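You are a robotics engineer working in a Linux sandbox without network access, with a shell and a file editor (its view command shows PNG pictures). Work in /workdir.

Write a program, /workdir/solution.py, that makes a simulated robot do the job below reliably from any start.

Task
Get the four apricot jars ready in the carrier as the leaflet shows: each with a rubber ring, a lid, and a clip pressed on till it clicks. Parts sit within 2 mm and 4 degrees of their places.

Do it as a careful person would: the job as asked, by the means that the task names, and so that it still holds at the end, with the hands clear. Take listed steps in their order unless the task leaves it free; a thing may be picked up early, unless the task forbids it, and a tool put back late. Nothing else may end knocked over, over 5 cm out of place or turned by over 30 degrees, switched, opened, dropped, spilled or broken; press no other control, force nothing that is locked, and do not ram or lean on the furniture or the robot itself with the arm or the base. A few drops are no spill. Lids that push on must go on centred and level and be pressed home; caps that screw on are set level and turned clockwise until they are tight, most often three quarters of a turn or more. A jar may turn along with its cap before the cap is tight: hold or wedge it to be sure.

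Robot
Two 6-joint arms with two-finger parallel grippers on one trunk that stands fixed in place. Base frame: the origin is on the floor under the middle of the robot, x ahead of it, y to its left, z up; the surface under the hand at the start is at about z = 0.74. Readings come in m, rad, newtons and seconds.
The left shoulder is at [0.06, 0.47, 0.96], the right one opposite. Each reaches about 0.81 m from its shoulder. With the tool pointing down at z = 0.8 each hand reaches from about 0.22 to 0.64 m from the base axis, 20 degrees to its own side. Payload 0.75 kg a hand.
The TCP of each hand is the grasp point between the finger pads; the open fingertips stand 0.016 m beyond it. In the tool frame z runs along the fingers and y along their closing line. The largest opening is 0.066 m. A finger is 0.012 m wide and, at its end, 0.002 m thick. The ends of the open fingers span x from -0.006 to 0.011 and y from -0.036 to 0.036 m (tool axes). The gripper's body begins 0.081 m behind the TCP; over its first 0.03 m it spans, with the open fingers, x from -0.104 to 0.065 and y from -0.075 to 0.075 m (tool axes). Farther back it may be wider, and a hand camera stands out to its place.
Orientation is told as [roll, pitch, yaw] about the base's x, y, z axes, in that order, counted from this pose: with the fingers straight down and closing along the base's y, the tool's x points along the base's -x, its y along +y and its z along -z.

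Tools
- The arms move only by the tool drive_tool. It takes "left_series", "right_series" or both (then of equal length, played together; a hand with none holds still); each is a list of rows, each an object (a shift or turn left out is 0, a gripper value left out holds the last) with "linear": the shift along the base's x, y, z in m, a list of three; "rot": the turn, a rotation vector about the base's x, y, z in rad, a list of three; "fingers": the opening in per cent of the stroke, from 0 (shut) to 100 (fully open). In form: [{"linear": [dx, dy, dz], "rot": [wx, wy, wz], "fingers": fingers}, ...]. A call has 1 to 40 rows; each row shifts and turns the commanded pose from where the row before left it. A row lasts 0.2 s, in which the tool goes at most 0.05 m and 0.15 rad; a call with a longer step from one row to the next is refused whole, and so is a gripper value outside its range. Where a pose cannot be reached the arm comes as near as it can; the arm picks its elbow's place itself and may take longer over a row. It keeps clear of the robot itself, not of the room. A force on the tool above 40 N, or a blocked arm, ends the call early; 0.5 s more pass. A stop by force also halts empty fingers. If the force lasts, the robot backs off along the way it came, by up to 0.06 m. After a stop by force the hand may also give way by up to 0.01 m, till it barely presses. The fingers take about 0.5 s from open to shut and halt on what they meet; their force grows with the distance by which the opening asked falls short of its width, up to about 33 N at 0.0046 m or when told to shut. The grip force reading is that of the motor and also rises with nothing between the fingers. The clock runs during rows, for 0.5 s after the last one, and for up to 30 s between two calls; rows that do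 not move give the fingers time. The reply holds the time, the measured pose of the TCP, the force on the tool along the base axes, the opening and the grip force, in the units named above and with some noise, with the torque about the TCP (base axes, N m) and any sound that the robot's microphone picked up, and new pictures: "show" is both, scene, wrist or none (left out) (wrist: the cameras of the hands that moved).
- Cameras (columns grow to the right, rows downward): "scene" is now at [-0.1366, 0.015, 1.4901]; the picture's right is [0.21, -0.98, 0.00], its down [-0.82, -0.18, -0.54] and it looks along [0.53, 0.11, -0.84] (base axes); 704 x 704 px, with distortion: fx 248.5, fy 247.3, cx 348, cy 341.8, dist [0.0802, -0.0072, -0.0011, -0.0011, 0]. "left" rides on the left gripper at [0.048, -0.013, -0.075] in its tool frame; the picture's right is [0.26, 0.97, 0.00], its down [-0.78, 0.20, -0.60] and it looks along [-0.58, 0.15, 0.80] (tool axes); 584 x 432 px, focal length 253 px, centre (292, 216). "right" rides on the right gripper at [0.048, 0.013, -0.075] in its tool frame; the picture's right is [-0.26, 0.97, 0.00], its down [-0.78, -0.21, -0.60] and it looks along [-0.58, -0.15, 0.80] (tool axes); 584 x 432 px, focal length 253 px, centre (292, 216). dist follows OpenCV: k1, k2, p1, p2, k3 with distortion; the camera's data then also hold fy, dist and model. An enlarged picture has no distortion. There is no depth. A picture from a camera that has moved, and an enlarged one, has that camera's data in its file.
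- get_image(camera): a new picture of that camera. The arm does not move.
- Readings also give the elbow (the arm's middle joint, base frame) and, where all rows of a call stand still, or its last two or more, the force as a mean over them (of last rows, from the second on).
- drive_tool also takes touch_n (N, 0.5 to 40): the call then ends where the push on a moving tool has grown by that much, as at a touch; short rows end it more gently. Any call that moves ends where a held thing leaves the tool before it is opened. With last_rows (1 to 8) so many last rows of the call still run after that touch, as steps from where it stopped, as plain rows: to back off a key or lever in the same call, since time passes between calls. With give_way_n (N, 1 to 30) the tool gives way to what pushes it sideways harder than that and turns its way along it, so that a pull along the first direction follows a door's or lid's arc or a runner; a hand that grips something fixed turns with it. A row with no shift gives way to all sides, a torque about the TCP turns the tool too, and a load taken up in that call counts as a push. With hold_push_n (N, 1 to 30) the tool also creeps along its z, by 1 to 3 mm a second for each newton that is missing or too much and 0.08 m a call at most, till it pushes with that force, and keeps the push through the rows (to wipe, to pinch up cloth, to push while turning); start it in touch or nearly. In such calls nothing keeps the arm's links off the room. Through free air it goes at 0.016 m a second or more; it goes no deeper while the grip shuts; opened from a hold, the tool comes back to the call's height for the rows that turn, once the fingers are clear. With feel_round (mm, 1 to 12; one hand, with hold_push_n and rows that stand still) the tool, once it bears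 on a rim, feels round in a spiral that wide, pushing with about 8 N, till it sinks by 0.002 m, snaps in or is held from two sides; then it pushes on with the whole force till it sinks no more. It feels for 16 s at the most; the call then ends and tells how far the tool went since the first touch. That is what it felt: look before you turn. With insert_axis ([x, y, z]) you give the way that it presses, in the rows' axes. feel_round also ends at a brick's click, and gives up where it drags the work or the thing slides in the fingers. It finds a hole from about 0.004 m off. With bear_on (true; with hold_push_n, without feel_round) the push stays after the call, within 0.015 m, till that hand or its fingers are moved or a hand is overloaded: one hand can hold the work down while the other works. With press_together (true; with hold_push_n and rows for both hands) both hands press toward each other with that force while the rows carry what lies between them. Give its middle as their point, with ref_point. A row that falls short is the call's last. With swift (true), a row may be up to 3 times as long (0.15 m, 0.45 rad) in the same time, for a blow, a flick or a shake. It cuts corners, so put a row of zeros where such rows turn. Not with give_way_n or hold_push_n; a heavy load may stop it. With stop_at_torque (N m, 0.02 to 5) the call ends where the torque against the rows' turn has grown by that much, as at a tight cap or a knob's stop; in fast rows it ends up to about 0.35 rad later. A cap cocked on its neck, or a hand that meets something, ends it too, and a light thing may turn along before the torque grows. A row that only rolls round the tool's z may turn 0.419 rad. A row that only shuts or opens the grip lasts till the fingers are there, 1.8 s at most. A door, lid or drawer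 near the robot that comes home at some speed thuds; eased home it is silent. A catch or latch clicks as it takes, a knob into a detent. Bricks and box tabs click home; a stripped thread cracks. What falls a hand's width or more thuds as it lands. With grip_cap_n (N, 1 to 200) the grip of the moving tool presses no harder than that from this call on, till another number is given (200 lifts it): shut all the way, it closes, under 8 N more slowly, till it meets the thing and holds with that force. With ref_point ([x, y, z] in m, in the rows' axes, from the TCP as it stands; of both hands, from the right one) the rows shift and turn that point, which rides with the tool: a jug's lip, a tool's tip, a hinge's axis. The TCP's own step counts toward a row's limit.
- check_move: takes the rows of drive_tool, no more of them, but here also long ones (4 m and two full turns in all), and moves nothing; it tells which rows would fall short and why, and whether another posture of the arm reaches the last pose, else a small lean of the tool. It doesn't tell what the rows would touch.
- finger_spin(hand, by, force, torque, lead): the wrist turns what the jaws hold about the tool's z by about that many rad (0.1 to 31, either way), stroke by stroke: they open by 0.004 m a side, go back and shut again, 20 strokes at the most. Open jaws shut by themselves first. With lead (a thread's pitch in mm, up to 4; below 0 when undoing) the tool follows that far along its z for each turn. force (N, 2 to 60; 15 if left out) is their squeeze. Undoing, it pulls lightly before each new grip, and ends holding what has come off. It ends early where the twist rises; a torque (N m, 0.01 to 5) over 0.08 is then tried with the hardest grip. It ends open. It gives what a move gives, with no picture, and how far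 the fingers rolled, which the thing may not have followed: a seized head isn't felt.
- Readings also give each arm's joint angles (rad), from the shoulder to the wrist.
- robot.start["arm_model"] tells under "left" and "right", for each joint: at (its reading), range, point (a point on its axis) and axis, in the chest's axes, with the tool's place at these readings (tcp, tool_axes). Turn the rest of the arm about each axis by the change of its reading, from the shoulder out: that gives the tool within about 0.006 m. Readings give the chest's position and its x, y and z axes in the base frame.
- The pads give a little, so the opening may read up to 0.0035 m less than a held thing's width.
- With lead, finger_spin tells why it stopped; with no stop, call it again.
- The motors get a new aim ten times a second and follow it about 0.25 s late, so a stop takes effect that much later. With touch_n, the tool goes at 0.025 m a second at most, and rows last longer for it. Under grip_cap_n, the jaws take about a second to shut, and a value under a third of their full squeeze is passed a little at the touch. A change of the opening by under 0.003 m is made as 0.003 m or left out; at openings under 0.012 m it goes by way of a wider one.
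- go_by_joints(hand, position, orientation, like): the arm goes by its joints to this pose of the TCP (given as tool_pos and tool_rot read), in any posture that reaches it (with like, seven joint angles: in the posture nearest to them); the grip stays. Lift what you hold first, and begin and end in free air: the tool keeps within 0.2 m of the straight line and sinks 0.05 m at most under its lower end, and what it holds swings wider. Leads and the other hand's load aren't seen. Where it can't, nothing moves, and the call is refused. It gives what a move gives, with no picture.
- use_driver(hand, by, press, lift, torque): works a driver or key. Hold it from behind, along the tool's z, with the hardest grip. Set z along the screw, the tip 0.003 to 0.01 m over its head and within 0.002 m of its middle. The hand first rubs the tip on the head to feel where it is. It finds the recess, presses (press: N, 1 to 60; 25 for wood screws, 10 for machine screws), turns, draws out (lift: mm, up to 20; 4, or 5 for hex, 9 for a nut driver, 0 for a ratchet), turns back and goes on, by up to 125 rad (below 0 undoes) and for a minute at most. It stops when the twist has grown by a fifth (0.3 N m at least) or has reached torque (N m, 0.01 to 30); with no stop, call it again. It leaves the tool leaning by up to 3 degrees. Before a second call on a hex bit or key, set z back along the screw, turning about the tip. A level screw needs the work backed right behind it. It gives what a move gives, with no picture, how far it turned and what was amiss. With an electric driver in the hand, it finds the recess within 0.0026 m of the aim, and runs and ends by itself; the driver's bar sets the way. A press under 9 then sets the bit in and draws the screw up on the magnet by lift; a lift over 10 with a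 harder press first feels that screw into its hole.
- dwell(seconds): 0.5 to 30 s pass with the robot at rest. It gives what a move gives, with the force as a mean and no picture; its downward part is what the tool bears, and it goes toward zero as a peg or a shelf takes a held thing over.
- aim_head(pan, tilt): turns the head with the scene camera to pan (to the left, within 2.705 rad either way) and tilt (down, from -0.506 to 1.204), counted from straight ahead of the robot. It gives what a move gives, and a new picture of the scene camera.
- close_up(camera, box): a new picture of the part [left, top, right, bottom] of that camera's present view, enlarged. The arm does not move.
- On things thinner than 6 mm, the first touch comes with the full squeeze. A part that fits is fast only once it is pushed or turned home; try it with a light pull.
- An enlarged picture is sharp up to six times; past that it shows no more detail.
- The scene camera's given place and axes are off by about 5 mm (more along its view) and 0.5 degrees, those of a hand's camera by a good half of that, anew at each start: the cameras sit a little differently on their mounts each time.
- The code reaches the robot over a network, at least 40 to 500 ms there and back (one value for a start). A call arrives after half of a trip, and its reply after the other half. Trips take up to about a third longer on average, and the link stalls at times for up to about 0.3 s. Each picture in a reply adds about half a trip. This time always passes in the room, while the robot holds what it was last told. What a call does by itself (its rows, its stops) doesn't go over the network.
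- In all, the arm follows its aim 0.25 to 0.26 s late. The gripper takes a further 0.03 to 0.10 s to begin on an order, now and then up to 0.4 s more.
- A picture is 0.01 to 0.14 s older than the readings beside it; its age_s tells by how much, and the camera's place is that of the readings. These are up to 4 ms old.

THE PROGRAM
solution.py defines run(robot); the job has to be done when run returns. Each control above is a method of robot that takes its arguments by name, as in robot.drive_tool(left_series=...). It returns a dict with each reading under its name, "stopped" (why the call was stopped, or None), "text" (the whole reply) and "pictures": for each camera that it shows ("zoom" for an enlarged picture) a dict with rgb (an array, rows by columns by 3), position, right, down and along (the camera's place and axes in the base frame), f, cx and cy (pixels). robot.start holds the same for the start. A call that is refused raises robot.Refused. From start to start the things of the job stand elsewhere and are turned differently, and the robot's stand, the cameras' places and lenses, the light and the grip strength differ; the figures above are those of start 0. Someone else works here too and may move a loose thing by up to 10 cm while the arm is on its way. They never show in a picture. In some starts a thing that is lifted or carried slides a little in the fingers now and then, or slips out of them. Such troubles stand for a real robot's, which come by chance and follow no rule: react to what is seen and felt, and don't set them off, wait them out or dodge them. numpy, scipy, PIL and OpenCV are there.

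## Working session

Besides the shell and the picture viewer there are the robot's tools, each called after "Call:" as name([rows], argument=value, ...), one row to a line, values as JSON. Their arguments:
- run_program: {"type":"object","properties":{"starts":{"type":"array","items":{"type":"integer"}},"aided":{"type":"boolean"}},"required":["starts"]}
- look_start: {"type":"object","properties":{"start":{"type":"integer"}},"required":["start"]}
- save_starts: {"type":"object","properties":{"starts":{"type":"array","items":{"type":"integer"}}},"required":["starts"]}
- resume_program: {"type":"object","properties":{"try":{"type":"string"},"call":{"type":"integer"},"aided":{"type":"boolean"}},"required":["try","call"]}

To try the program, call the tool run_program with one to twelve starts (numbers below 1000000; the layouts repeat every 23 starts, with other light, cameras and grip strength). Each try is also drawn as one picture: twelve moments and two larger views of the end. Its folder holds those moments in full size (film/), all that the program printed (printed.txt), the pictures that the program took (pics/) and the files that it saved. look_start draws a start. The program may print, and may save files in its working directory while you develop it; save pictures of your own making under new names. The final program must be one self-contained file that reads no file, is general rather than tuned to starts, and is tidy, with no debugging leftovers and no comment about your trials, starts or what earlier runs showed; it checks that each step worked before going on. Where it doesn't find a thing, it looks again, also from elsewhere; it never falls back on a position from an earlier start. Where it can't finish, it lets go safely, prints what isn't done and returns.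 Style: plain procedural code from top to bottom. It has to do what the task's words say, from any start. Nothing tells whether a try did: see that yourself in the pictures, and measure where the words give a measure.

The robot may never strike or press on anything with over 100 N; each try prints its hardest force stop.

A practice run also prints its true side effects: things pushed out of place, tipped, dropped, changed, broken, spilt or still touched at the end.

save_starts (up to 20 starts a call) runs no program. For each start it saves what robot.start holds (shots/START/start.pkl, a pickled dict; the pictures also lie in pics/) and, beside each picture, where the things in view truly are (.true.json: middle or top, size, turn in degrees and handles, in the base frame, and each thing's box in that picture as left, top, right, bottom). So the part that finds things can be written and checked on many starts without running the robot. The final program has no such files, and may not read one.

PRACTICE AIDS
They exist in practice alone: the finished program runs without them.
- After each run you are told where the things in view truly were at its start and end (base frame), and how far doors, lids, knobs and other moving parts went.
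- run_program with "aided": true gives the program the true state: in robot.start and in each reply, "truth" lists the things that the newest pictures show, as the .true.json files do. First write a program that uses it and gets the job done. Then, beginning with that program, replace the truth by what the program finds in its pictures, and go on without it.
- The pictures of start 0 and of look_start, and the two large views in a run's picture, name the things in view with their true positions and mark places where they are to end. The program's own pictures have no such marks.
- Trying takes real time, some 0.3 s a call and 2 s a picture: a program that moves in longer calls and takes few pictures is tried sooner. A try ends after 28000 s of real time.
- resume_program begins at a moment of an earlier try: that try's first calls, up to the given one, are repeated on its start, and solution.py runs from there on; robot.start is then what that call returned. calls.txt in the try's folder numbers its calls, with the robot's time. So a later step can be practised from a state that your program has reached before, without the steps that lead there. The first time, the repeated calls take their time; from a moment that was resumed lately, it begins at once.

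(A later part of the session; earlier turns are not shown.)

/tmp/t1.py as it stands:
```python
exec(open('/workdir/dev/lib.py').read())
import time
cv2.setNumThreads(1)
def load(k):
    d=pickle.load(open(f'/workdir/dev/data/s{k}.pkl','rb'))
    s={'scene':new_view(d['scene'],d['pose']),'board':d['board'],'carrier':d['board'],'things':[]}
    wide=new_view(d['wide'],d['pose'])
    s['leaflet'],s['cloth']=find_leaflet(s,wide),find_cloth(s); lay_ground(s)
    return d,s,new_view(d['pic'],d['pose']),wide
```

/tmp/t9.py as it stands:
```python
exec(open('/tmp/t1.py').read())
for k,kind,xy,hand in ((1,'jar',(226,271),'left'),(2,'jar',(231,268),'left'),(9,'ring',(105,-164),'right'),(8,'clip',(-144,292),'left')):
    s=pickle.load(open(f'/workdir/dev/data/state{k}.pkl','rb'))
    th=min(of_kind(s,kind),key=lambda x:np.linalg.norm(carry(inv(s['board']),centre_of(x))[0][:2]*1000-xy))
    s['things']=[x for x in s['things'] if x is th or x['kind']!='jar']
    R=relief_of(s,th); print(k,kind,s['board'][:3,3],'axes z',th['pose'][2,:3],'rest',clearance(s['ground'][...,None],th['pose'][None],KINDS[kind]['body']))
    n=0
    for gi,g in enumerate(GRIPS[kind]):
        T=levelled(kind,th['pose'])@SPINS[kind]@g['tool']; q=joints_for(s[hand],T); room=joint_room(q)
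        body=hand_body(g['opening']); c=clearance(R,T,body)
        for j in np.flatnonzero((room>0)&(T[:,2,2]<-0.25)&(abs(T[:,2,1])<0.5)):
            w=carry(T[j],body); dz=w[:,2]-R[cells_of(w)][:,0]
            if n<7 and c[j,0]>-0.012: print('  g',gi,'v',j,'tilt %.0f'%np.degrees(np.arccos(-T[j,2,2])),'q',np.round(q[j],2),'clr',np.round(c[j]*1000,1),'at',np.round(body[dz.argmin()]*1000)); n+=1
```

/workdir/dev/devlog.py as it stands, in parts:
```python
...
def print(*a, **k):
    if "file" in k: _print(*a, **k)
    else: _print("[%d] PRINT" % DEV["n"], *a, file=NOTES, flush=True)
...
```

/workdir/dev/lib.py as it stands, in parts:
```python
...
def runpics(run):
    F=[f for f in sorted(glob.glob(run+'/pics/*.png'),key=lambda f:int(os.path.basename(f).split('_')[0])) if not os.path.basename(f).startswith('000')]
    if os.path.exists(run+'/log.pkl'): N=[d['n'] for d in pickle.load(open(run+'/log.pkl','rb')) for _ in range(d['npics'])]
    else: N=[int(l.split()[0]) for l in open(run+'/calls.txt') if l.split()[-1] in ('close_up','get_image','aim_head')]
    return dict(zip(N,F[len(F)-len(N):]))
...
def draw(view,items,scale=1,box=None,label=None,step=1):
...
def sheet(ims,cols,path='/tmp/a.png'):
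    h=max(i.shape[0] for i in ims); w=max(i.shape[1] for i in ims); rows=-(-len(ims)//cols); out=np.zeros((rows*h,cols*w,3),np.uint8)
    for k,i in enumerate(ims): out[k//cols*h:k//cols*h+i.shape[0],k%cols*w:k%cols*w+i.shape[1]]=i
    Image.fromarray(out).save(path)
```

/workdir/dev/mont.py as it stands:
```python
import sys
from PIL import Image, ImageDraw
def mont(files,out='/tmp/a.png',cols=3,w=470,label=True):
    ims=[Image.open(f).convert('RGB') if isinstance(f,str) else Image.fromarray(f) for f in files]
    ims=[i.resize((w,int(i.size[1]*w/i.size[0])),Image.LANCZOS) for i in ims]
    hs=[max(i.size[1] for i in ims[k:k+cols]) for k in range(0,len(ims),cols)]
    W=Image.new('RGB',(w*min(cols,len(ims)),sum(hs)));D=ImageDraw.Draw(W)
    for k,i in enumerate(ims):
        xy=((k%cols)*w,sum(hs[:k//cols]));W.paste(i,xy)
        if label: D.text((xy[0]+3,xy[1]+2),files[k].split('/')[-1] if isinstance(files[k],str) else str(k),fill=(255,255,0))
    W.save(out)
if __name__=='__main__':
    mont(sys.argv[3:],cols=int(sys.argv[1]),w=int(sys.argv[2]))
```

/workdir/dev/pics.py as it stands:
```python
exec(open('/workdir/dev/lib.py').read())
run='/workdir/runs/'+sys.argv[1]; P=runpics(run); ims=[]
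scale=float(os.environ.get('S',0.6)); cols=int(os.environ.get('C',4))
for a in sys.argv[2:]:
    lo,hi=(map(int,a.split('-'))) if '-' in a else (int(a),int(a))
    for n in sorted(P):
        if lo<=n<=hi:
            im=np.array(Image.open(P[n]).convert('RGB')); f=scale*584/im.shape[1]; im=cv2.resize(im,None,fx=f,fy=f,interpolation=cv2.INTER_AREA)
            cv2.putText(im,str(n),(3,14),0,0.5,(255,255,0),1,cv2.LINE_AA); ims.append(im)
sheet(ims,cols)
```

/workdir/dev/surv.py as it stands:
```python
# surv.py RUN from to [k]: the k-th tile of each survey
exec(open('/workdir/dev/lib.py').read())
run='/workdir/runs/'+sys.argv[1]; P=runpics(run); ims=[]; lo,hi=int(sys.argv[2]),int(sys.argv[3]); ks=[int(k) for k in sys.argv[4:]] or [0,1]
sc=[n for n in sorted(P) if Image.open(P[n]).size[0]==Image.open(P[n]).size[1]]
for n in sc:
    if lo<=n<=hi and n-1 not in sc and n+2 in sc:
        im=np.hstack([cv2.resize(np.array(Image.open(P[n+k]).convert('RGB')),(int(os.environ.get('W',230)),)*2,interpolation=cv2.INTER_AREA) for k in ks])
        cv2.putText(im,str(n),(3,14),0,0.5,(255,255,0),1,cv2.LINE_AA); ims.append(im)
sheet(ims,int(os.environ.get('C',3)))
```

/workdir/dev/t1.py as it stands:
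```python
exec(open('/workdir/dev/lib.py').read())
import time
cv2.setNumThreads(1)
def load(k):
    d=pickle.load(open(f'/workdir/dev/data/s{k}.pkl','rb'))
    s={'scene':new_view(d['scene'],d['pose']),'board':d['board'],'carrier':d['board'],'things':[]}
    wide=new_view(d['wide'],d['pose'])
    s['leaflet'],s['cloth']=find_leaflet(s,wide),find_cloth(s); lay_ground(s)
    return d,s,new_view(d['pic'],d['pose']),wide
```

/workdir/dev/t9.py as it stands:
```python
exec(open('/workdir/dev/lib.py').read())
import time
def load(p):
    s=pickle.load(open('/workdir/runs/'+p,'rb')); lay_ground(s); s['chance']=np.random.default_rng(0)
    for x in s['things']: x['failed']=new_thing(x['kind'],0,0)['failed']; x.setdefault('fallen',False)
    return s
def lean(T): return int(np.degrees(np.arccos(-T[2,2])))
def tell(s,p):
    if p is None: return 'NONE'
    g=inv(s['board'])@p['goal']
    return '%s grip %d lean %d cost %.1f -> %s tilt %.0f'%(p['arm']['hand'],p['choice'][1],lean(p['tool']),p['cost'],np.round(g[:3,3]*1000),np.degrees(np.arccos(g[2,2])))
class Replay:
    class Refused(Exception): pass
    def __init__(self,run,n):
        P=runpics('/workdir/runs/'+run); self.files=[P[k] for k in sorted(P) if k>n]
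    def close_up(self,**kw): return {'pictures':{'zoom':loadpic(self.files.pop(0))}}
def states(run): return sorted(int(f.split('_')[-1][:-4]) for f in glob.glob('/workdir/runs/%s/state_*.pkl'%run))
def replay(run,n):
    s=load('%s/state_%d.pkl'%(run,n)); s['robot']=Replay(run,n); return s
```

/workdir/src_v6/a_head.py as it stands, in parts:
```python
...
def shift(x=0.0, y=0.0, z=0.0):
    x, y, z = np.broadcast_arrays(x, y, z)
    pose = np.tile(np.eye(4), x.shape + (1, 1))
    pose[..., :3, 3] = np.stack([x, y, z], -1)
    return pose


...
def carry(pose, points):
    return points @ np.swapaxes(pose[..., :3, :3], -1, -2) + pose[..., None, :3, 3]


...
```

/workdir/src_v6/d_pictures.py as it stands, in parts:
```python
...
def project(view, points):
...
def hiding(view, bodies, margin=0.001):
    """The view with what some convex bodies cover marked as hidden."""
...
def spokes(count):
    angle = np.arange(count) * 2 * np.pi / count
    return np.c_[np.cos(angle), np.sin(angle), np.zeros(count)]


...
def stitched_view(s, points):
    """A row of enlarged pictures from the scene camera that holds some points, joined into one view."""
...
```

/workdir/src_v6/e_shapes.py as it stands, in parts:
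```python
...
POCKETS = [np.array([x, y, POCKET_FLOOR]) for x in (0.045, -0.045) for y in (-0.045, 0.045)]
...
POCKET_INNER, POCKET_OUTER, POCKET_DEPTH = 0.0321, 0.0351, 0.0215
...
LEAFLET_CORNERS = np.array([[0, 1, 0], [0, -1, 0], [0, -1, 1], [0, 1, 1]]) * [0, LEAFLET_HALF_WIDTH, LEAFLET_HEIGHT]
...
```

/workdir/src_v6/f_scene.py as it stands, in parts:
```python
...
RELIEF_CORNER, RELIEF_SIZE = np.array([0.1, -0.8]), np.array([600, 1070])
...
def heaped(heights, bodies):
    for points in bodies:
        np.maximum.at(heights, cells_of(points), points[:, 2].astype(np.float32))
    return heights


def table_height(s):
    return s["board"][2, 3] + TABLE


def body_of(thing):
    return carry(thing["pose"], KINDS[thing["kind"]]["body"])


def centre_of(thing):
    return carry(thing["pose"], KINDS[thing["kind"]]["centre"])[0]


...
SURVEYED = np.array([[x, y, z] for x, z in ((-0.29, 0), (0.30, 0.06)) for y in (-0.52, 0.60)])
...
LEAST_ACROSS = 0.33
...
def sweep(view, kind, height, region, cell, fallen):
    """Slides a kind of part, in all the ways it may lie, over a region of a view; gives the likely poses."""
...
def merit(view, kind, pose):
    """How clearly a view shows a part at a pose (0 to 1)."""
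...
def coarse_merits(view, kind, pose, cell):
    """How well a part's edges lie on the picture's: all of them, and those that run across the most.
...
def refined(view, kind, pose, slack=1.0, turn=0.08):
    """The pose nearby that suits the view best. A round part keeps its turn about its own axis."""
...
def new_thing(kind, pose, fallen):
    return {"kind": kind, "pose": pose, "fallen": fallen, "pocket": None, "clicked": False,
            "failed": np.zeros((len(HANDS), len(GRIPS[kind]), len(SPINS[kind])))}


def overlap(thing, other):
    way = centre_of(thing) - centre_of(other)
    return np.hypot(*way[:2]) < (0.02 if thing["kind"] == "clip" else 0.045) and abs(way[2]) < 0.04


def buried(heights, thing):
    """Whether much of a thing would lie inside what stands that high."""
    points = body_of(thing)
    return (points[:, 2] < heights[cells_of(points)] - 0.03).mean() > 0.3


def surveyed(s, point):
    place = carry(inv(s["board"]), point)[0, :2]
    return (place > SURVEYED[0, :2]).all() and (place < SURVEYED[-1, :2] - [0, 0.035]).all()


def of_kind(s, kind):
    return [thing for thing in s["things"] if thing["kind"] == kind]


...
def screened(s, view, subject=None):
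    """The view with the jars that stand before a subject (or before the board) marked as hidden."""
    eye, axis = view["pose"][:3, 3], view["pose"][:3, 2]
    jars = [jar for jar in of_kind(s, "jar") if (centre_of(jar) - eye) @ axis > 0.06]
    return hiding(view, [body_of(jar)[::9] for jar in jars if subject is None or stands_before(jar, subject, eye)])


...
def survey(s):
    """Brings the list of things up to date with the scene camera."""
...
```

```bash
cd /workdir && cat > /tmp/r95.py <<'EOF'
exec(open('/workdir/dev/t9.py').read())
s=load('044_start95/state_42.pkl')
s['robot']=Replay('043_start95',43)
orig=discover
def discover(s,view,kind,region,cell,fallen=False):
    if kind=='jar':
        g=sweep(view,kind,s['board'][2,3],region,cell,fallen)
        near=[p for p in g if np.hypot(*(p[:2,3]-[0.615,0.195]))<0.03]
        print(len(g),'near',len(near),[ (np.round(p[:3,3]*1000),round(p[2,2],2)) for p in near[:5]])
        p=shift(0.615,0.196,s['board'][2,3]); p=refined(view,kind,p,2)
        t=new_thing(kind,p,False)
        print(np.round(p[:3,3]*1000),merit(view,kind,p),merit(screened(s,view,t),kind,p),coarse_merits(view,kind,p,1),coarse_merits(view,kind,p,2))
        c=project(view,p[:3,3]+0.05*Z)
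        sheet([draw(view,[(jar_shape,p)],3,np.r_[c-150,c+150]),draw(view,[],3,np.r_[c-150,c+150])],2)
    orig(s,view,kind,region,cell,fallen)
survey(s)
EOF
python3 /tmp/r95.py
```

```text
172 near 2 [(array([617., 195., 741.]), np.float64(1.0)), (array([604., 175., 770.]), np.float64(0.0))]
[625. 195. 738.] 0.4609985170538804 0.4609985170538804 [np.float64(0.4923311546840959), np.float64(0.4344117647058824)] [np.float64(0.6363834422657951), np.float64(0.5695098039215686)]
```

View /tmp/a.png

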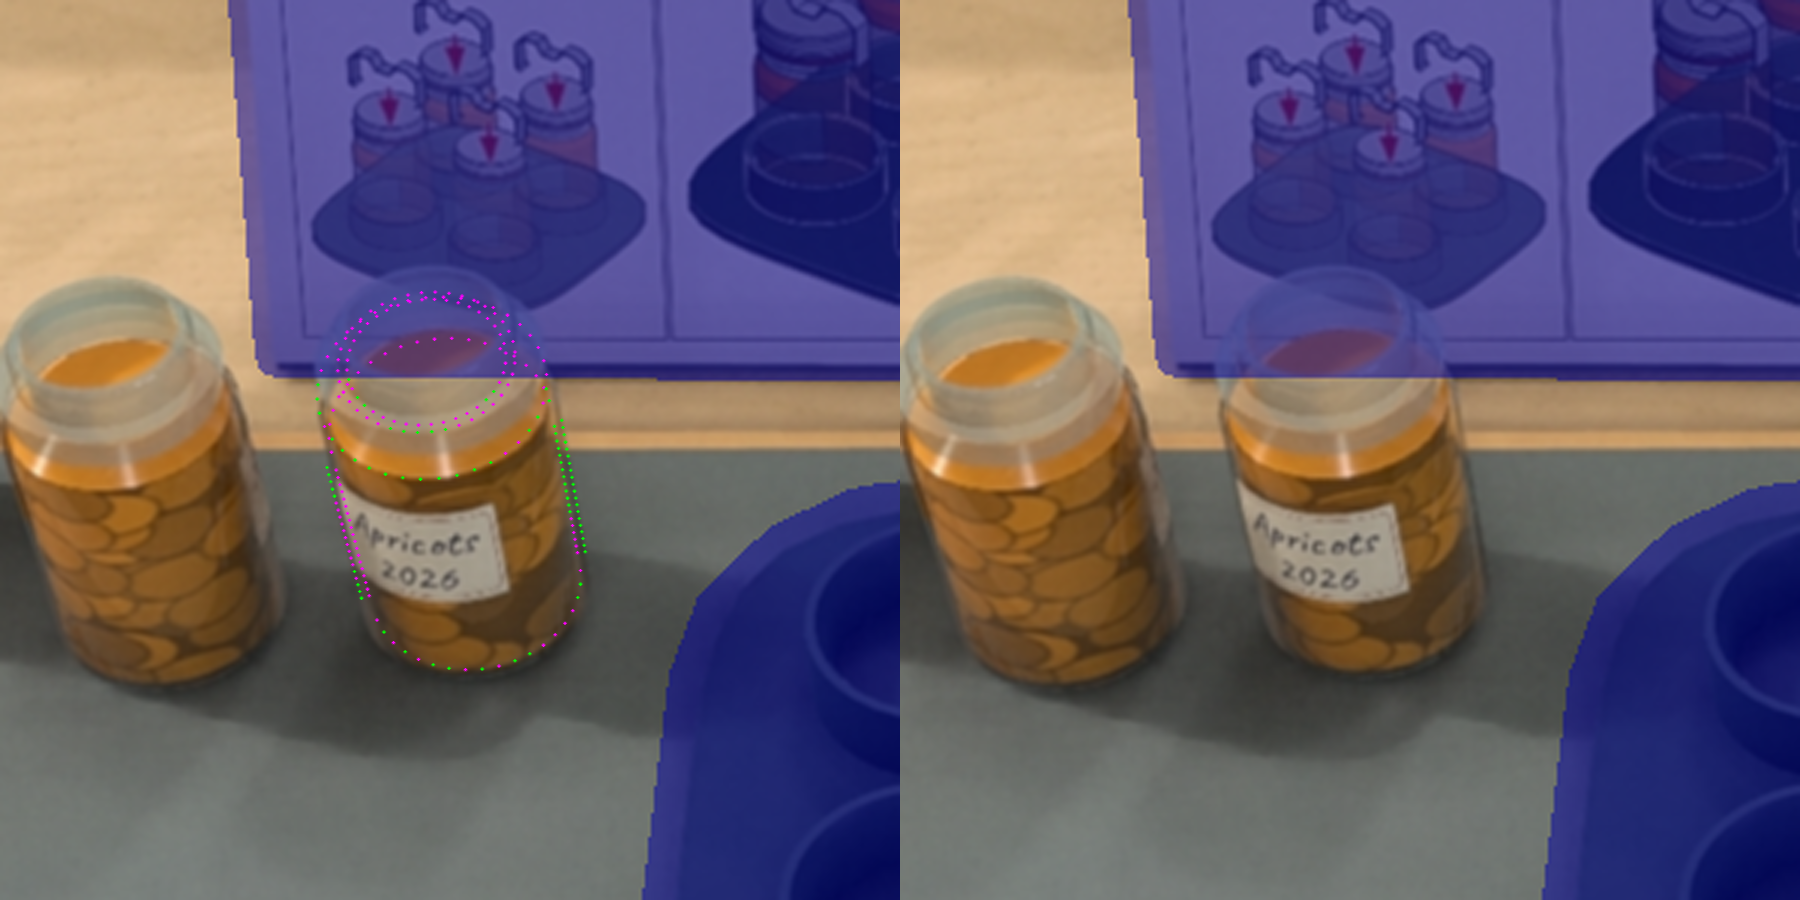

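```bash
cd /workdir && cat dev/full.py | head -120; cat dev/mk.sh; cat dev/y1.py; ls runs | awk -F_ '{print $1}' | uniq -c | tail -22; ls shots | wc -l; ls dev
```

```text
def whole(s):
    work(s)
    _print("LEFT:", shortcomings(s), "mends", sum(s["mends"].values()), "tries", sum(s["tries"].values()))
#!/bin/bash
cd /workdir; cat src/[a-z]_*.py dev/devlog.py "${@/#/dev/}" > solution.py; python3 -m py_compile solution.py && rm -rf __pycache__
def experiment(robot):
    try: real_run(robot)
    finally: s = DEV["s"]; _print("LEFT:", shortcomings(s), "mends", sum(s["mends"].values()), "tries", sum(s["tries"].values()))
      1 023
      1 024
      1 025
     12 026
     12 027
      1 028
      1 029
      1 030
      8 031
      1 032
      1 033
      1 034
      1 035
      8 036
      1 037
      1 038
     12 039
     12 040
      1 041
     12 042
     12 043
      4 044
26
CAL.pkl
D.pkl
G.pkl
base0.py
c1.py
c2.py
c3.py
c4.py
c5.py
calls.py
cases.py
data
devlog.py
dims.py
drops.py
e1.py
e2.py
e3.py
e4.py
e5.py
e6.py
ed.py
edge0.py
fin.py
final.py
full.py
jl.py
k1.py
kin0.py
lib.py
m1.py
mk.sh
mkdata.py
mont.py
names.py
nt.sh
pics.py
poses_009_start0.pkl
poses_009_start16.pkl
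poses_all.pkl
r1.py
rec.py
show.py
src_old1
src_old2
surv.py
t1.py
t10.py
t7.py
t8.py
t9.py
tools.py
w1.py
w2.py
x1.py
x2.py
x3.py
x4.py
x5.py
x6.py
x7.py
y1.py
z1.py
z2.py
```

```bash
cd /workdir && cat dev/devlog.py; cat dev/r1.py; cat dev/cases.py; cat dev/t10.py | head -50
```

```text
# ================================================================ development only
import pickle, time, os, sys, traceback, resource
np.set_printoptions(precision=4, suppress=True, linewidth=170)
LOG = []; VIEWS = []; DEV = {"n": 0, "t0": time.time()}
def note(*a, quiet=False):
    if not quiet: print("[%d]" % DEV["n"], *a, file=NOTES, flush=True)
NOTES = open("notes.txt", "w")
_print = print
def print(*a, **k):
    if "file" in k: _print(*a, **k)
    else: _print("[%d] PRINT" % DEV["n"], *a, file=NOTES, flush=True)
_command = command
def command(s, name, **kw):
    r = _command(s, name, **kw); DEV["n"] += 1
    d = {k: v for k, v in r.items() if k != "pictures"}
    d.update(call=name, kw=kw, n=DEV["n"], aim={h: np.array(s[h].get("aim", np.zeros(6))) for h in HANDS}, q={h: s[h]["q"].copy() for h in HANDS},
             load={h: s[h]["load"] and s[h]["load"].get("kind") for h in HANDS}, npics=len(r.get("pictures") or {}), lost={h: s[h].get("lost") for h in HANDS})
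    LOG.append(d)
    if r.get("truth"): s["truth"] = r["truth"]; d.pop("truth")
    d.pop("text"); DEV["s"] = s
    if r.get("stopped"): note("STOPPED", r["stopped"])
    for line in r["text"].split("\n"):
        if "reach" in line or "heard" in line: note("TEXT", line)
    return r
_new_view = new_view
def new_view(picture, pose):
    v = _new_view(picture, pose); v["call"] = DEV["n"]; VIEWS.append({k: v[k] for k in ("pose", "f", "centre", "call")}); return v
def strip(x):
    if isinstance(x, dict): return {k: strip(v) for k, v in x.items() if k not in ("robot", "image", "maps")}
    if isinstance(x, list): return [strip(v) for v in x]
    return x
def snapshot(s, name=None):
    light = lambda v: {k: x for k, x in v.items() if k not in ("image", "maps", "hidden")}
    c = {k: v for k, v in s.items() if k not in ("robot", "ground")}; c["scene"] = light(s["scene"])
    for h in HANDS: c[h] = dict(s[h], lens=light(s[h]["lens"]))
    pickle.dump(c, open(name or "state_%d.pkl" % DEV["n"], "wb"))
def finish():
    pickle.dump(LOG, open("log.pkl", "wb"))
    pickle.dump(VIEWS, open("views.pkl", "wb")); pickle.dump(SHOTS, open("shots.pkl", "wb"))
    _print("calls", DEV["n"], "pictures", sum(d["npics"] for d in LOG), "real %.0f s" % (time.time() - DEV["t0"]), "cpu %.0f s" % time.process_time(), "rss %.0f MB" % (resource.getrusage(resource.RUSAGE_SELF).ru_maxrss / 1024))
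def restore(robot, path):
    s = pickle.load(open(path, "rb")); s["robot"] = robot; return s
real_run = run
def run(robot):
    try: experiment(robot)
    except Exception: _print(traceback.format_exc()[-900:])
    finally: finish()
def resume(robot, path):
    s = restore(robot, path); take_readings(s, robot.start); s["truth"] = robot.start.get("truth"); lay_ground(s); s.setdefault("chance", np.random.default_rng(0))
    for x in s["things"]:
        x.setdefault("fallen", False); f = new_thing(x["kind"], 0, 0)["failed"]
        if f.shape != x["failed"].shape: x["failed"] = f
    DEV["n"] = int(path.split("_")[-1][:-4])
    return s
NAMES = {"jar": "apricot", "ring": "ring", "lid": "lid", "clip": "clip"}
def mm(v): return "(" + " ".join("%.1f" % (1000 * x) for x in v) + ")"
def where(s, thing):
    p = inv(s["board"]) @ thing["pose"]; c = carry(p, KINDS[thing["kind"]]["centre"])[0] * 1000
    return "@%.0f,%.0f,%.0f t%.0f" % (*c, np.arccos(np.clip(p[2, 2], -1, 1)) / DEG)
def truths(s):
    T = s.get("truth") or []
    T = T["things"] if isinstance(T, dict) else T
    for t in T:
        if "carrier" in t["name"]: DEV["origin"] = np.array(t["centre"]) - [0, 0, 0.015]
    return T
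def nearest_true(s, kind, place):
    T = [t for t in truths(s) if NAMES[kind] in t["name"]]
    if not T or "origin" not in DEV: return None, None
    t = min(T, key=lambda t: np.linalg.norm(np.array(t["centre"]) - DEV["origin"] - place))
    return t, np.array(t["centre"]) - DEV["origin"] - place
TRUE_CENTRE = {"jar": 0.049, "ring": 0, "lid": 0.0052, "clip": -0.0066}
def vs(s, thing):
    p = inv(s["board"]) @ thing["pose"]
    t, e = nearest_true(s, thing["kind"], carry(p, TRUE_CENTRE[thing["kind"]] * Z)[0])
    if t is None or np.linalg.norm(e) > 0.04: return "err ?"
    return "err " + mm(-e) + " tilt %.0f/%.0f" % (np.arccos(np.clip(p[2, 2], -1, 1)) / DEG, t["tilt"])
def true_seat(s, kind, pocket):
    t, e = nearest_true(s, kind, POCKETS[pocket] + (KINDS[kind]["seat"] + TRUE_CENTRE[kind]) * Z)
    return "?" if t is None or np.linalg.norm(e) > 0.05 else mm(e) + " tilt %.0f yaw %.0f" % (t["tilt"], t["yaw"])
SHOTS = []
def shot(view, kind, pose):
    SHOTS.append(dict(n=view["call"], kind=kind, pose=pose.copy(), cam=view["pose"], tool=view.get("tool"), hidden=np.packbits(view["hidden"]), size=view["size"],
                      board=DEV["s"]["board"], truth=truths(DEV["s"]), origin=DEV.get("origin"), q=view.get("q")))
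    return ""
def last(arm):
    d = [d for d in LOG if "time_s" in d][-1]; h = arm["hand"]
    return "F %s open %.1f" % (np.round(d[h + "_wrist_force"]), d[h + "_opening"] * 1000)
def err(arm, T): return np.round(gap(T, tool_now(arm)) * 1000, 1)
def fresh(top):
    old = DEV.get(("seen", id(top))); new = old is None or old[0] != top["pocket"] or apart(old[1], top["pose"]) > 0.0006
    if new: DEV["seen", id(top)] = top["pocket"], top["pose"]
    return new
def seat_note(s, top, pocket):
    mid = seat_pose(s, "jar", pocket)
    return " ".join(p["kind"][0] + mm((p["pose"] - mid)[:2, 3]) for p in stack_on(s, pocket)) + " tw %.1f TRUE " % (off_seat(s, top, pocket)[3] / DEG) + " ".join(true_seat(s, p["kind"], pocket).split(" tilt")[0].replace(".0 ", " ") for p in stack_on(s, pocket)) + true_seat(s, top["kind"], pocket).split(")")[-1]
def experiment(robot):
    global MOST_STEPS
    best = []
    for run, n, steps in CASES:
        L = pickle.load(open("/workdir/runs/%s/log.pkl" % run, "rb"))
        d = [d for d in L if d["n"] <= n and "time_s" in d][-1]
        best.append((abs(d["time_s"] - robot.start.get("time_s", -99)), run, n, steps))
    _, run, n, MOST_STEPS = min(best); _print(min(best))
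    whole(resume(robot, "/workdir/runs/%s/state_%d.pkl" % (run, n)))
CASES = [("040_start69", 237, 5)]
exec(open('/workdir/dev/t9.py').read())
NM={"jar":"apricot","ring":"rubber","lid":"lid","clip":"clip"}
for run in sorted(sum([glob.glob('/workdir/runs/%s*'%a) for a in sys.argv[1:]],[])):
    run=os.path.basename(run)
    try: n=states(run)[0]; s=replay(run,n)
    except Exception as e: continue
    if s['things']: continue
    T=pickle.load(open('/workdir/runs/%s/state_%d.pkl'%(run,n),'rb'))['truth']; T=T['things'] if isinstance(T,dict) else T
    o=np.array([t for t in T if 'carrier' in t['name']][0]['centre'])-[0,0,0.015]
    t0=time.time(); survey(s); out=[]
    for k in KINDS:
        tr=[(np.array(t['centre'])-o,t['tilt']) for t in T if NM[k] in t['name']]; f=of_kind(s,k)
        if len(f)<4: out.append('%s only %d'%(k,len(f)))
        for x in f:
            c=carry(inv(s['board']),centre_of(x))[0]; d,tl=min((np.linalg.norm(c-p),tl) for p,tl in tr); ti=np.degrees(np.arccos(x['pose'][2,2]))
            if d>0.008 or (k!='ring' and abs(ti-tl)>20): out.append('%s @%s off %.0f tilt %.0f/%.0f'%(k,np.round(c*1000),d*1000,ti,tl))
    print(run,'%.0fs'%(time.time()-t0),out,flush=True)
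```

```bash
cd /workdir && cat > dev/j1.py <<'EOF'
exec(open('/workdir/dev/t9.py').read())
class Done(Exception): pass
out=[]
def jar_trial(s,view,plain,known):
    kind='jar'; cell=2; region=carry(s['board'],SURVEYED)
    jars=heaped(np.zeros(RELIEF_SIZE,np.float32),[body_of(j) for j in of_kind(s,'jar')])
    guesses=sweep(view,kind,s['board'][2,3],region,cell,False)
    guesses,tried=[p for p in guesses if surveyed(s,p[:3,3])][:600],[]
    res=[]
    while len(of_kind(s,kind))<5:
        rest=hiding(view,[body_of(t)[::9] for t in of_kind(s,kind)])
        guesses.sort(key=lambda p:-coarse_merits(rest,kind,p,cell)[0])
        tried+=[new_thing(kind,refined(view,kind,p),False) for p in guesses[:16]]
        guesses=guesses[16:]
        tried=[t for t in tried if not (buried(jars,t) or any(overlap(t,o) for o in of_kind(s,kind))) and coarse_merits(view,kind,t['pose'],1)[1]>LEAST_ACROSS]
        m=[merit(screened(s,view,t),kind,t['pose']) for t in tried]
        if max(m,default=0)<0.25: break
        t=tried.pop(np.argmax(m)); c=centre_of(t)
        d=min([np.linalg.norm(c-k) for k in known],default=1)
        res.append((round(max(m),2),round(merit(screened(s,plain,t),kind,t['pose']),2),round(d*1000),tuple(np.round(c*1000).astype(int).tolist()),round(t['pose'][2,2],1)))
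        s['things'].append(t)
    return res
for run in sorted(sum([glob.glob('/workdir/runs/%s*'%a) for a in sys.argv[1:]],[])):
    run=os.path.basename(run); S=states(run); seen=set()
    for n in S[1:]:
        s=replay(run,n)
        loose=[t for t in of_kind(s,'jar') if t['pocket'] is None]
        if not loose: continue
        key=tuple(sorted(tuple(np.round(centre_of(t)*100).astype(int).tolist()) for t in loose))
        if key in seen: continue
        seen.add(key)
        known=[centre_of(t) for t in loose]
        try: view=stitched_view(s,carry(s['board'],SURVEYED))
        except Exception as e: continue
        s['things']=[t for t in s['things'] if t['pocket'] is not None]
        stacks=[body_of(t)[::9] for t in s['things']]
        carrier=[r*spokes(16)+p+h*Z for r,h in ((0.066,0),(0.037,POCKET_DEPTH)) for p in POCKETS]
        view=hiding(view,[carry(s['carrier'],np.vstack(carrier))],0.004)
        view=hiding(view,[s['cloth']*[1,1,0]+table_height(s)*Z]*(len(s['cloth'])>0),0.008)
        plain=hiding(view,stacks); view=hiding(plain,[carry(s['leaflet'],LEAFLET_CORNERS)],0.004)
        r=jar_trial(s,view,plain,known); out.append((run,n,len(known),r))
pickle.dump(out,open('/tmp/j1_%s.pkl'%sys.argv[1],'wb'))
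EOF
(OMP_NUM_THREADS=1 timeout 560 python3 dev/j1.py 042 > /tmp/j1a.txt 2>&1 &  OMP_NUM_THREADS=1 timeout 560 python3 dev/j1.py 040 > /tmp/j1b.txt 2>&1; wait); cat /tmp/j1a.txt /tmp/j1b.txt; ls /tmp/j1_*
```

```text
/tmp/j1_040.pkl
/tmp/j1_042.pkl
```

```bash
cd /workdir && (OMP_NUM_THREADS=1 timeout 560 python3 dev/j1.py 039 044 > /tmp/j1a.txt 2>&1 &  OMP_NUM_THREADS=1 timeout 560 python3 dev/j1.py 036 031 > /tmp/j1b.txt 2>&1; wait); tail -3 /tmp/j1a.txt /tmp/j1b.txt; cat > /tmp/q.py <<'EOF'
import pickle,glob,numpy as np
T=[];F=[];miss=0
for f in glob.glob('/tmp/j1_*.pkl'):
    for run,n,k,r in pickle.load(open(f,'rb')):
        t=[x for x in r if x[2]<15]
        if len(t)<k: print('MISS',run,n,k,r)
        T+=[(x,run,n) for x in t]; F+=[(x,run,n) for x in r if x[2]>=15]
print(len(T),len(F))
print('true lowest'); [print(x) for x in sorted(T)[:25]]
print('false highest'); [print(x) for x in sorted(F)[::-1][:30]]
EOF
python3 /tmp/q.py | sed 's/np.float64//g' | cut -c1-260
```

```text
MISS 039_start56 227 2 [((0.79), (0.79), 3, (760, 330, 774), (-0.0)), ((0.62), (0.62), 15, (497, 221, 782), (0.2)), ((0.38), (0.33), 410, (667, -150, 779), (0.1))]
MISS 039_start59 171 2 [((0.73), (0.79), 1, (598, 222, 801), (1.0)), ((0.6), (0.61), 16, (754, 270, 782), (-0.0)), ((0.42), (0.37), 376, (669, -147, 781), (0.1))]
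MISS 039_start59 221 1 [((0.63), (0.65), 17, (753, 270, 783), (-0.0)), ((0.44), (0.34), 433, (672, -149, 780), (0.0))]
MISS 039_start66 41 4 [((0.82), (0.82), 0, (533, 121, 793), (1.0)), ((0.8), (0.8), 61, (560, 232, 794), (1.0)), ((0.79), (0.79), 0, (522, 291, 793), (1.0)), ((0.61), (0.72), 3, (625, 121, 791), (1.0)), ((0.41), (0.41), 336, (563, -213, 797), (1.0))]
MISS 044_start93 41 4 [((0.8), (0.8), 1, (554, 187, 800), (1.0)), ((0.71), (0.71), 84, (616, 277, 800), (1.0)), ((0.69), (0.69), 10, (766, 242, 778), (-0.0)), ((0.69), (0.69), 1, (659, 349, 800), (1.0)), ((0.38), (0.3), 405, (681, -197, 781), (0.0))]
MISS 040_start71 42 4 [((0.76), (0.76), 1, (601, 534, 765), (-0.0)), ((0.71), (0.73), 2, (765, 340, 766), (-0.0)), ((0.7), (0.7), 78, (523, 285, 793), (1.0)), ((0.63), (0.63), 1, (610, 362, 795), (1.0)), ((0.42), (0.42), 451, (552, -87, 796), (1.0))]
MISS 040_start73 41 4 [((0.84), (0.84), 1, (527, 173, 796), (1.0)), ((0.8), (0.8), 77, (598, 296, 797), (1.0)), ((0.72), (0.72), 9, (755, 296, 773), (-0.0)), ((0.71), (0.71), 1, (616, 205, 796), (1.0)), ((0.39), (0.39), 342, (558, -168, 798), (1.0))]
MISS 040_start89 161 3 [((0.76), (0.76), 1, (317, -1, 784), (1.0)), ((0.73), (0.73), 3, (599, 276, 791), (1.0)), ((0.69), (0.72), 31, (631, 136, 773), (0.1)), ((0.42), (0.36), 379, (666, -243, 774), (0.0))]
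MISS 040_start89 196 2 [((0.73), (0.73), 0, (597, 275, 794), (1.0)), ((0.69), (0.72), 32, (632, 136, 773), (0.1)), ((0.43), (0.36), 382, (665, -246, 772), (0.0))]
MISS 040_start89 226 2 [((0.76), (0.76), 2, (317, 1, 784), (1.0)), ((0.69), (0.72), 30, (631, 136, 774), (0.1)), ((0.41), (0.35), 380, (663, -244, 776), (0.0))]
MISS 042_start86 42 4 [((0.79), (0.79), 5, (500, 482, 759), (-0.0)), ((0.79), (0.79), 0, (606, 309, 791), (1.0)), ((0.77), (0.77), 0, (574, 228, 792), (1.0)), ((0.71), (0.71), 18, (748, 330, 774), (-0.0)), ((0.39), (0.39), 367, (548, -138, 798), (1.0))]
MISS 042_start86 138 3 [((0.79), (0.79), 0, (574, 228, 792), (1.0)), ((0.79), (0.79), 3, (498, 481, 761), (-0.0)), ((0.74), (0.74), 19, (747, 329, 774), (-0.0)), ((0.39), (0.39), 237, (424, 46, 773), (-0.1))]
MISS 042_start88 104 3 [((0.84), (0.84), 1, (511, 325, 790), (1.0)), ((0.83), (0.83), 5, (760, 413, 764), (-0.0)), ((0.69), (0.69), 22, (583, 569, 774), (-0.0)), ((0.41), (0.41), 382, (602, -45, 769), (0.1))]
MISS 042_start88 131 2 [((0.81), (0.81), 4, (761, 413, 763), (-0.0)), ((0.71), (0.71), 17, (586, 571, 771), (-0.0)), ((0.39), (0.39), 487, (599, -44, 771), (0.2))]
559 239
true lowest
(((0.59), (0.59), 4, (324, 70, 772), (0.0)), '039_start48', 201)
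(((0.59), (0.59), 5, (320, 72, 771), (-0.0)), '039_start57', 240)
(((0.59), (0.7), 3, (625, 121, 791), (1.0)), '039_start66', 75)
(((0.59), (0.7), 3, (625, 121, 791), (1.0)), '039_start66', 163)
(((0.59), (0.7), 3, (625, 121, 791), (1.0)), '039_start66', 194)
(((0.6), (0.6), 3, (617, 480, 776), (-0.1)), '044_start92', 139)
(((0.6), (0.7), 1, (608, 131, 793), (1.0)), '040_start89', 41)
(((0.6), (0.7), 1, (609, 132, 793), (1.0)), '040_start89', 105)
(((0.6), (0.7), 2, (618, 183, 795), (1.0)), '042_start84', 41)
(((0.6), (0.71), 1, (623, 121, 792), (1.0)), '039_start66', 134)
(((0.6), (0.71), 3, (625, 121, 791), (1.0)), '039_start66', 101)
(((0.61), (0.7), 0, (608, 131, 793), (1.0)), '040_start89', 134)
(((0.61), (0.72), 3, (625, 121, 791), (1.0)), '039_start66', 41)
(((0.63), (0.63), 1, (610, 362, 795), (1.0)), '040_start71', 42)
(((0.63), (0.63), 5, (324, 72, 762), (-0.0)), '042_start80', 239)
(((0.63), (0.63), 6, (323, 73, 762), (0.0)), '040_start71', 208)
(((0.63), (0.63), 7, (317, 73, 784), (-0.0)), '042_start111', 194)
(((0.63), (0.66), 5, (765, 340, 777), (-0.0)), '039_start48', 143)
(((0.64), (0.64), 2, (327, 281, 775), (0.0)), '040_start79', 258)
(((0.64), (0.64), 3, (612, 363, 793), (1.0)), '040_start71', 76)
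(((0.64), (0.64), 7, (515, 482, 778), (-0.0)), '040_start76', 200)
(((0.64), (0.64), 9, (639, 476, 769), (-0.0)), '040_start77', 159)
(((0.64), (0.64), 9, (760, 338, 779), (-0.0)), '040_start79', 41)
(((0.64), (0.64), 12, (757, 337, 781), (-0.0)), '040_start79', 140)
(((0.65), (0.65), 2, (616, 272, 788), (1.0)), '044_start95', 42)
false highest
(((0.8), (0.8), 77, (598, 296, 797), (1.0)), '040_start73', 41)
(((0.8), (0.8), 61, (560, 232, 794), (1.0)), '039_start66', 41)
(((0.77), (0.77), 240, (638, 279, 801), (1.0)), '040_start76', 227)
(((0.75), (0.75), 147, (586, 366, 794), (1.0)), '039_start63', 164)
(((0.74), (0.74), 19, (747, 329, 774), (-0.0)), '042_start86', 138)
(((0.71), (0.71), 459, (309, -24, 787), (1.0)), '039_start63', 123)
(((0.71), (0.71), 84, (616, 277, 800), (1.0)), '044_start93', 41)
(((0.71), (0.71), 18, (748, 330, 774), (-0.0)), '042_start86', 42)
(((0.71), (0.71), 17, (586, 571, 771), (-0.0)), '042_start88', 131)
(((0.7), (0.7), 78, (523, 285, 793), (1.0)), '040_start71', 42)
(((0.69), (0.72), 32, (632, 136, 773), (0.1)), '040_start89', 196)
(((0.69), (0.72), 31, (631, 136, 773), (0.1)), '040_start89', 161)
(((0.69), (0.72), 30, (631, 136, 774), (0.1)), '040_start89', 226)
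(((0.69), (0.69), 22, (583, 569, 774), (-0.0)), '042_start88', 104)
(((0.67), (0.67), 139, (498, 221, 781), (0.3)), '039_start56', 195)
(((0.63), (0.65), 17, (753, 270, 783), (-0.0)), '039_start59', 221)
(((0.62), (0.62), 15, (497, 221, 782), (0.2)), '039_start56', 227)
(((0.6), (0.61), 16, (754, 270, 782), (-0.0)), '039_start59', 171)
(((0.46), (0.47), 79, (622, 45, 773), (0.0)), '039_start66', 75)
(((0.46), (0.46), 78, (618, 44, 777), (0.0)), '039_start66', 163)
(((0.46), (0.46), 58, (711, 332, 787), (-0.0)), '040_start79', 41)
(((0.44), (0.45), 79, (622, 45, 773), (0.0)), '039_start66', 101)
(((0.44), (0.44), 78, (620, 45, 775), (0.1)), '039_start66', 220)
(((0.44), (0.39), 405, (659, -96, 774), (0.2)), '040_start71', 76)
(((0.44), (0.36), 440, (661, -156, 774), (0.1)), '042_start82', 162)
(((0.44), (0.34), 433, (672, -149, 780), (0.0)), '039_start59', 221)
(((0.43), (0.43), 525, (562, -35, 789), (1.0)), '040_start78', 188)
(((0.43), (0.43), 500, (560, -38, 791), (1.0)), '039_start65', 136)
(((0.43), (0.43), 492, (585, -40, 774), (0.2)), '039_start65', 166)
(((0.43), (0.43), 392, (608, -27, 781), (0.1)), '039_start48', 106)tail: option used in invalid context -- 3
```

```bash
cd /workdir && cat runs/043_start92/printed.txt; python3 - <<'EOF'
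exec(open('/workdir/dev/lib.py').read())
P=runpics('/workdir/runs/043_start92'); print([n for n in sorted(P) if n>380])
EOF
W=200 C=6 python3 dev/surv.py 043_start92 380 1100 1
```

```text
Setback: the lid does not sit right
Setback: the lid does not go into its place
Setback: the lid is not where it seemed to be
Setback: the ring is not where it was put
Setback: the jar is not where it was put
Setback: no lid is found
Setback: no lid is found
Setback: no lid is found
Setback: no lid is found
Setback: the clip is no longer there
Not done: the near left pocket has no lid; the near left pocket has no clip
[382, 383, 384, 387, 390, 403, 415, 417, 418, 419, 422, 425, 435, 453, 455, 456, 457, 460, 463, 473, 487, 489, 490, 491, 514, 515, 516, 519, 522, 531, 549, 551, 552, 553, 569, 570, 571, 574, 576, 577, 578, 581, 583, 584, 585, 588, 591, 601, 632, 633, 634, 637, 639, 641, 642, 643, 646, 648, 650, 651, 652, 655, 657, 659, 660, 661, 664, 668, 672, 674, 677, 686, 697, 699, 700, 701, 704, 707, 719, 738, 740, 741, 742, 755, 756, 757, 760, 763, 775, 787, 789, 790, 791, 794, 796, 798, 800, 802, 804, 806, 808, 810, 812, 814, 818, 820, 824, 826, 830, 832, 834, 836, 838, 840, 842, 844, 846, 848, 850, 852, 854, 856, 857, 858, 861, 863, 865, 867, 869, 871, 873, 875, 877, 879, 881, 885, 887, 891, 893, 897, 899, 901, 903, 905, 907, 909, 911, 913, 915, 917, 919, 921, 923, 924, 925, 928, 930, 932, 934, 936, 938, 940, 942, 944, 946, 948, 952, 954, 958, 960, 964, 966, 968, 970, 972, 974, 976, 978, 980, 982, 984, 986, 988, 990, 991, 992, 995, 997, 999, 1001, 1003, 1005, 1007, 1009, 1011, 1013, 1015, 1019, 1021, 1025, 1027, 1031, 1033, 1035, 1037, 1039, 1041, 1043, 1045, 1047, 1049, 1051, 1053, 1055, 1057, 1058, 1059, 1062, 1065, 1068, 1069, 1070, 1073, 1076, 1090, 1108, 1110, 1111, 1112, 1134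, 1136, 1137, 1138, 1161, 1163, 1164, 1165, 1168, 1171, 1181, 1202, 1204, 1205, 1206, 1225, 1226, 1227, 1230, 1233, 1248, 1272, 1274, 1275, 1276, 1291, 1293, 1294, 1295, 1319, 1321, 1322, 1323, 1326, 1329, 1340, 1359, 1361, 1362, 1363]
```

View /tmp/a.png

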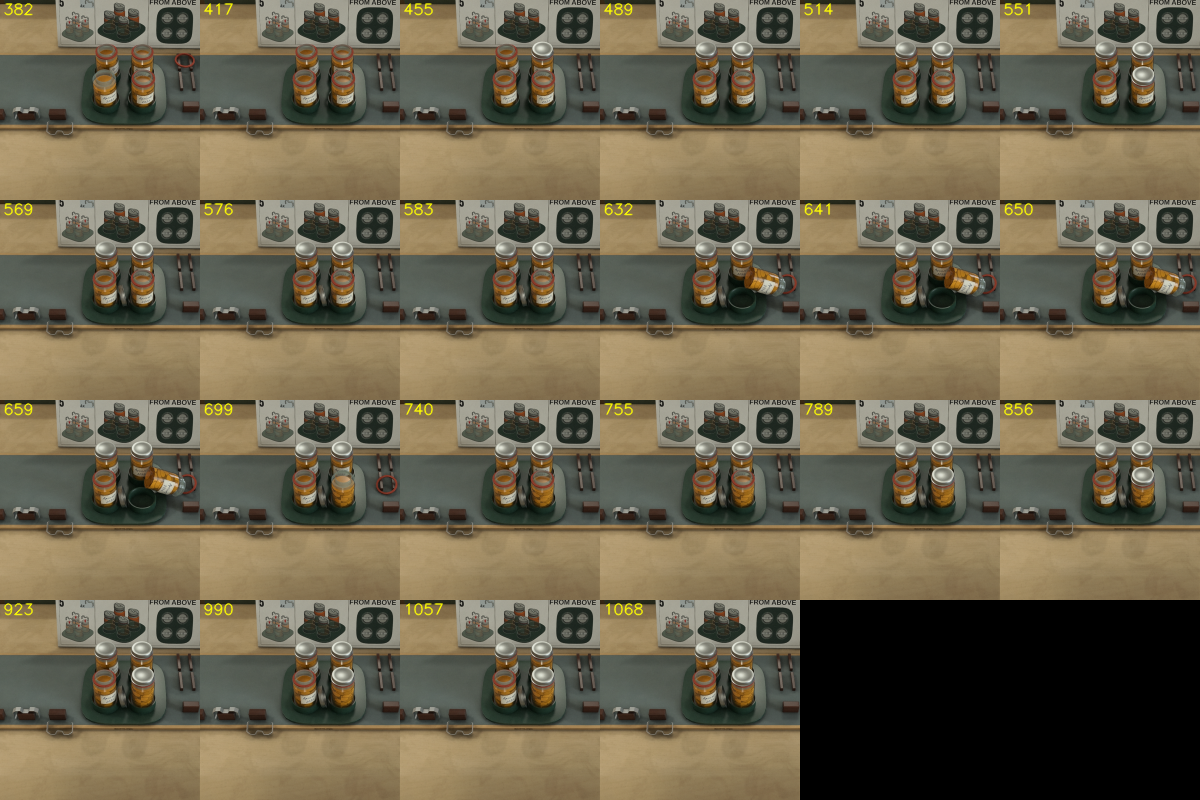

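```bash
cd /workdir && S=0.7 C=4 python3 dev/pics.py 043_start92 487 519 522 531 549 574 581 588 591 601 637 639; sed -n '531,570p;601,632p' runs/043_start92/calls.txt | awk '{printf "%s:%s:%s ", $1,$2,substr($4,1,5)}'
```

```text
531:1024.0:close 532:1025.6:drive 533:1027.6:drive 534:1029.6:drive 535:1031.0:drive 536:1033.0:drive 537:1035.0:drive 538:1037.0:drive 539:1038.5:drive 540:1040.5:drive 541:1042.5:drive 542:1044.5:drive 543:1046.5:drive 544:1048.4:drive 545:1049.4:drive 546:1050.6:drive 547:1052.4:drive 548:1056.4:drive 549:1056.5:close 550:1061.1:drive 551:1061.2:close 552:1061.3:close 553:1061.4:close 554:1062.7:go_by 555:1068.1:drive 556:1069.7:drive 557:1071.1:drive 558:1073.0:drive 559:1074.6:drive 560:1075.8:drive 561:1077.2:drive 562:1079.1:drive 563:1081.1:drive 564:1083.1:drive 565:1084.1:drive 566:1085.2:drive 567:1087.0:drive 568:1092.5:drive 569:1092.6:close 570:1092.7:close 601:1145.6:close 602:1147.4:drive 603:1149.4:drive 604:1151.3:drive 605:1153.3:drive 606:1154.7:drive 607:1156.7:drive 608:1158.0:drive 609:1160.0:drive 610:1162.0:drive 611:1164.0:drive 612:1165.9:drive 613:1167.9:drive 614:1169.9:drive 615:1172.0:drive 616:1173.9:drive 617:1176.0:drive 618:1178.0:drive 619:1180.0:drive 620:1182.1:drive 621:1184.1:drive 622:1186.1:drive 623:1187.1:drive 624:1188.9:drive 625:1192.3:drive 626:1193.9:drive 627:1195.5:drive 628:1196.8:drive 629:1198.0:drive 630:1199.6:drive 631:1205.3:drive 632:1205.4:close 
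```

View /tmp/a.png

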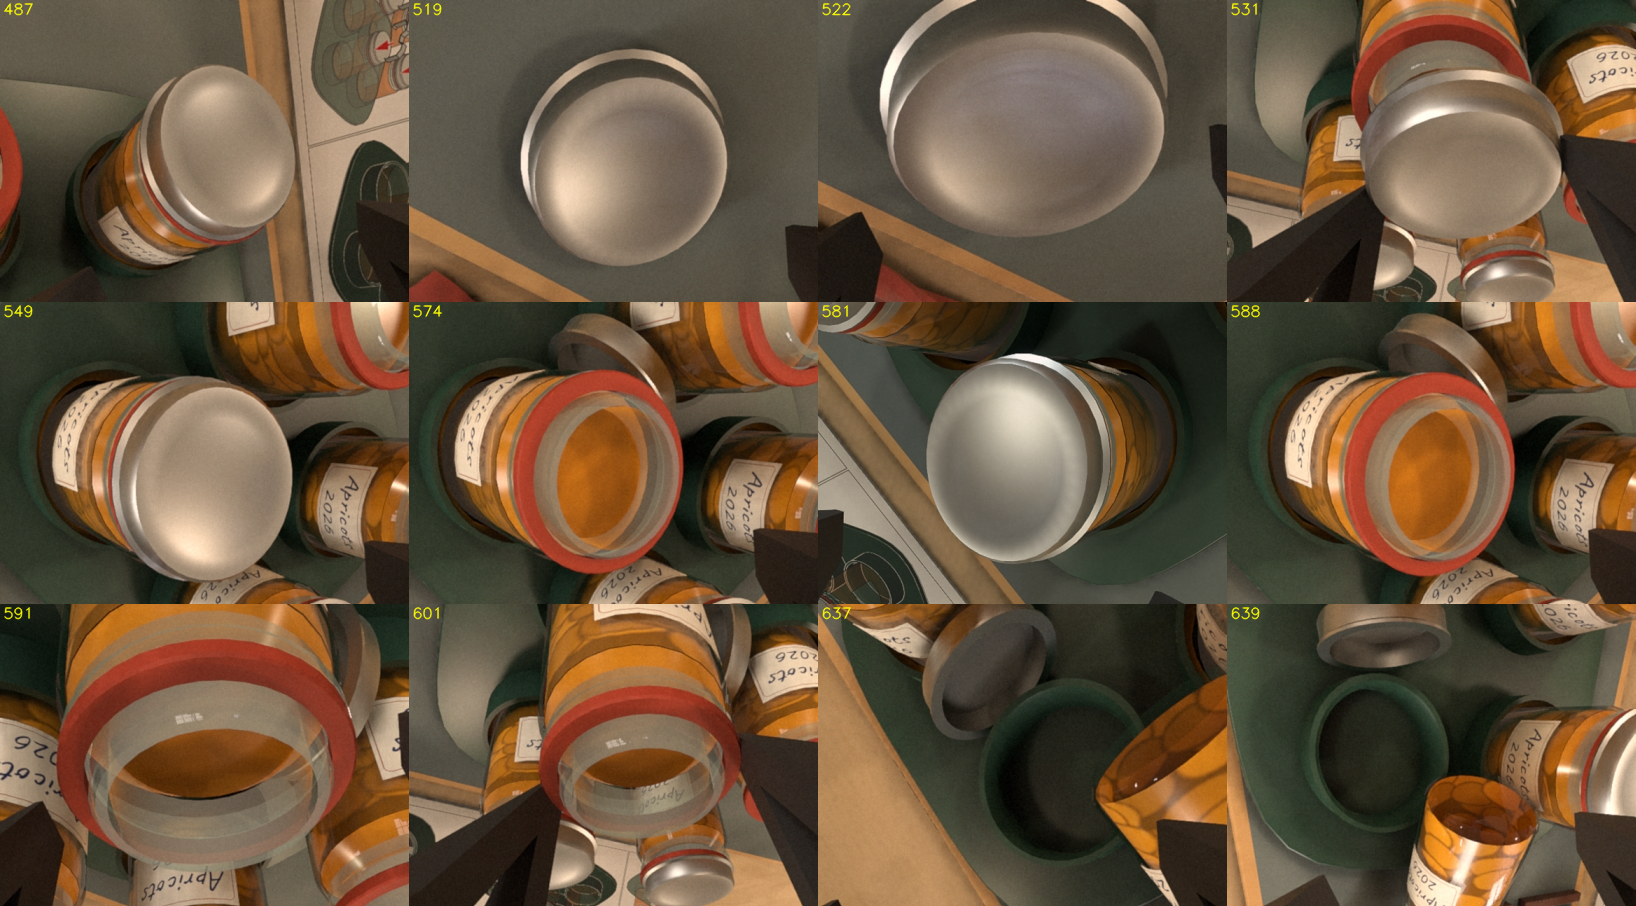

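```bash
cd /workdir && cat > dev/peek.py <<'EOF'
def run(robot):
    print({k: v for k, v in robot.start.items() if k not in ("pictures", "arm_model", "text", "truth")})
    r = robot.get_image(camera="right")
    r = robot.close_up(camera="scene", box=[290, 250, 430, 390])
EOF
cp dev/peek.py solution.py; grep -h "recentre lid" runs/0{39,40,42,44}*/notes.txt | wc -l; grep -h "recentre clip" runs/0{39,40,42,44}*/notes.txt | wc -l;  grep -h "recentre ring" runs/0{39,40,42,44}*/notes.txt | wc -l; grep -A3 "recentre lid" runs/0{26,27,31,36,39,40,42,44}*/notes.txt | grep "PRINT\|gone" | cut -c1-200
```

```text
96
260
39grep: runs/026*/notes.txt: No such file or directory
grep: runs/027*/notes.txt: No such file or directory
```

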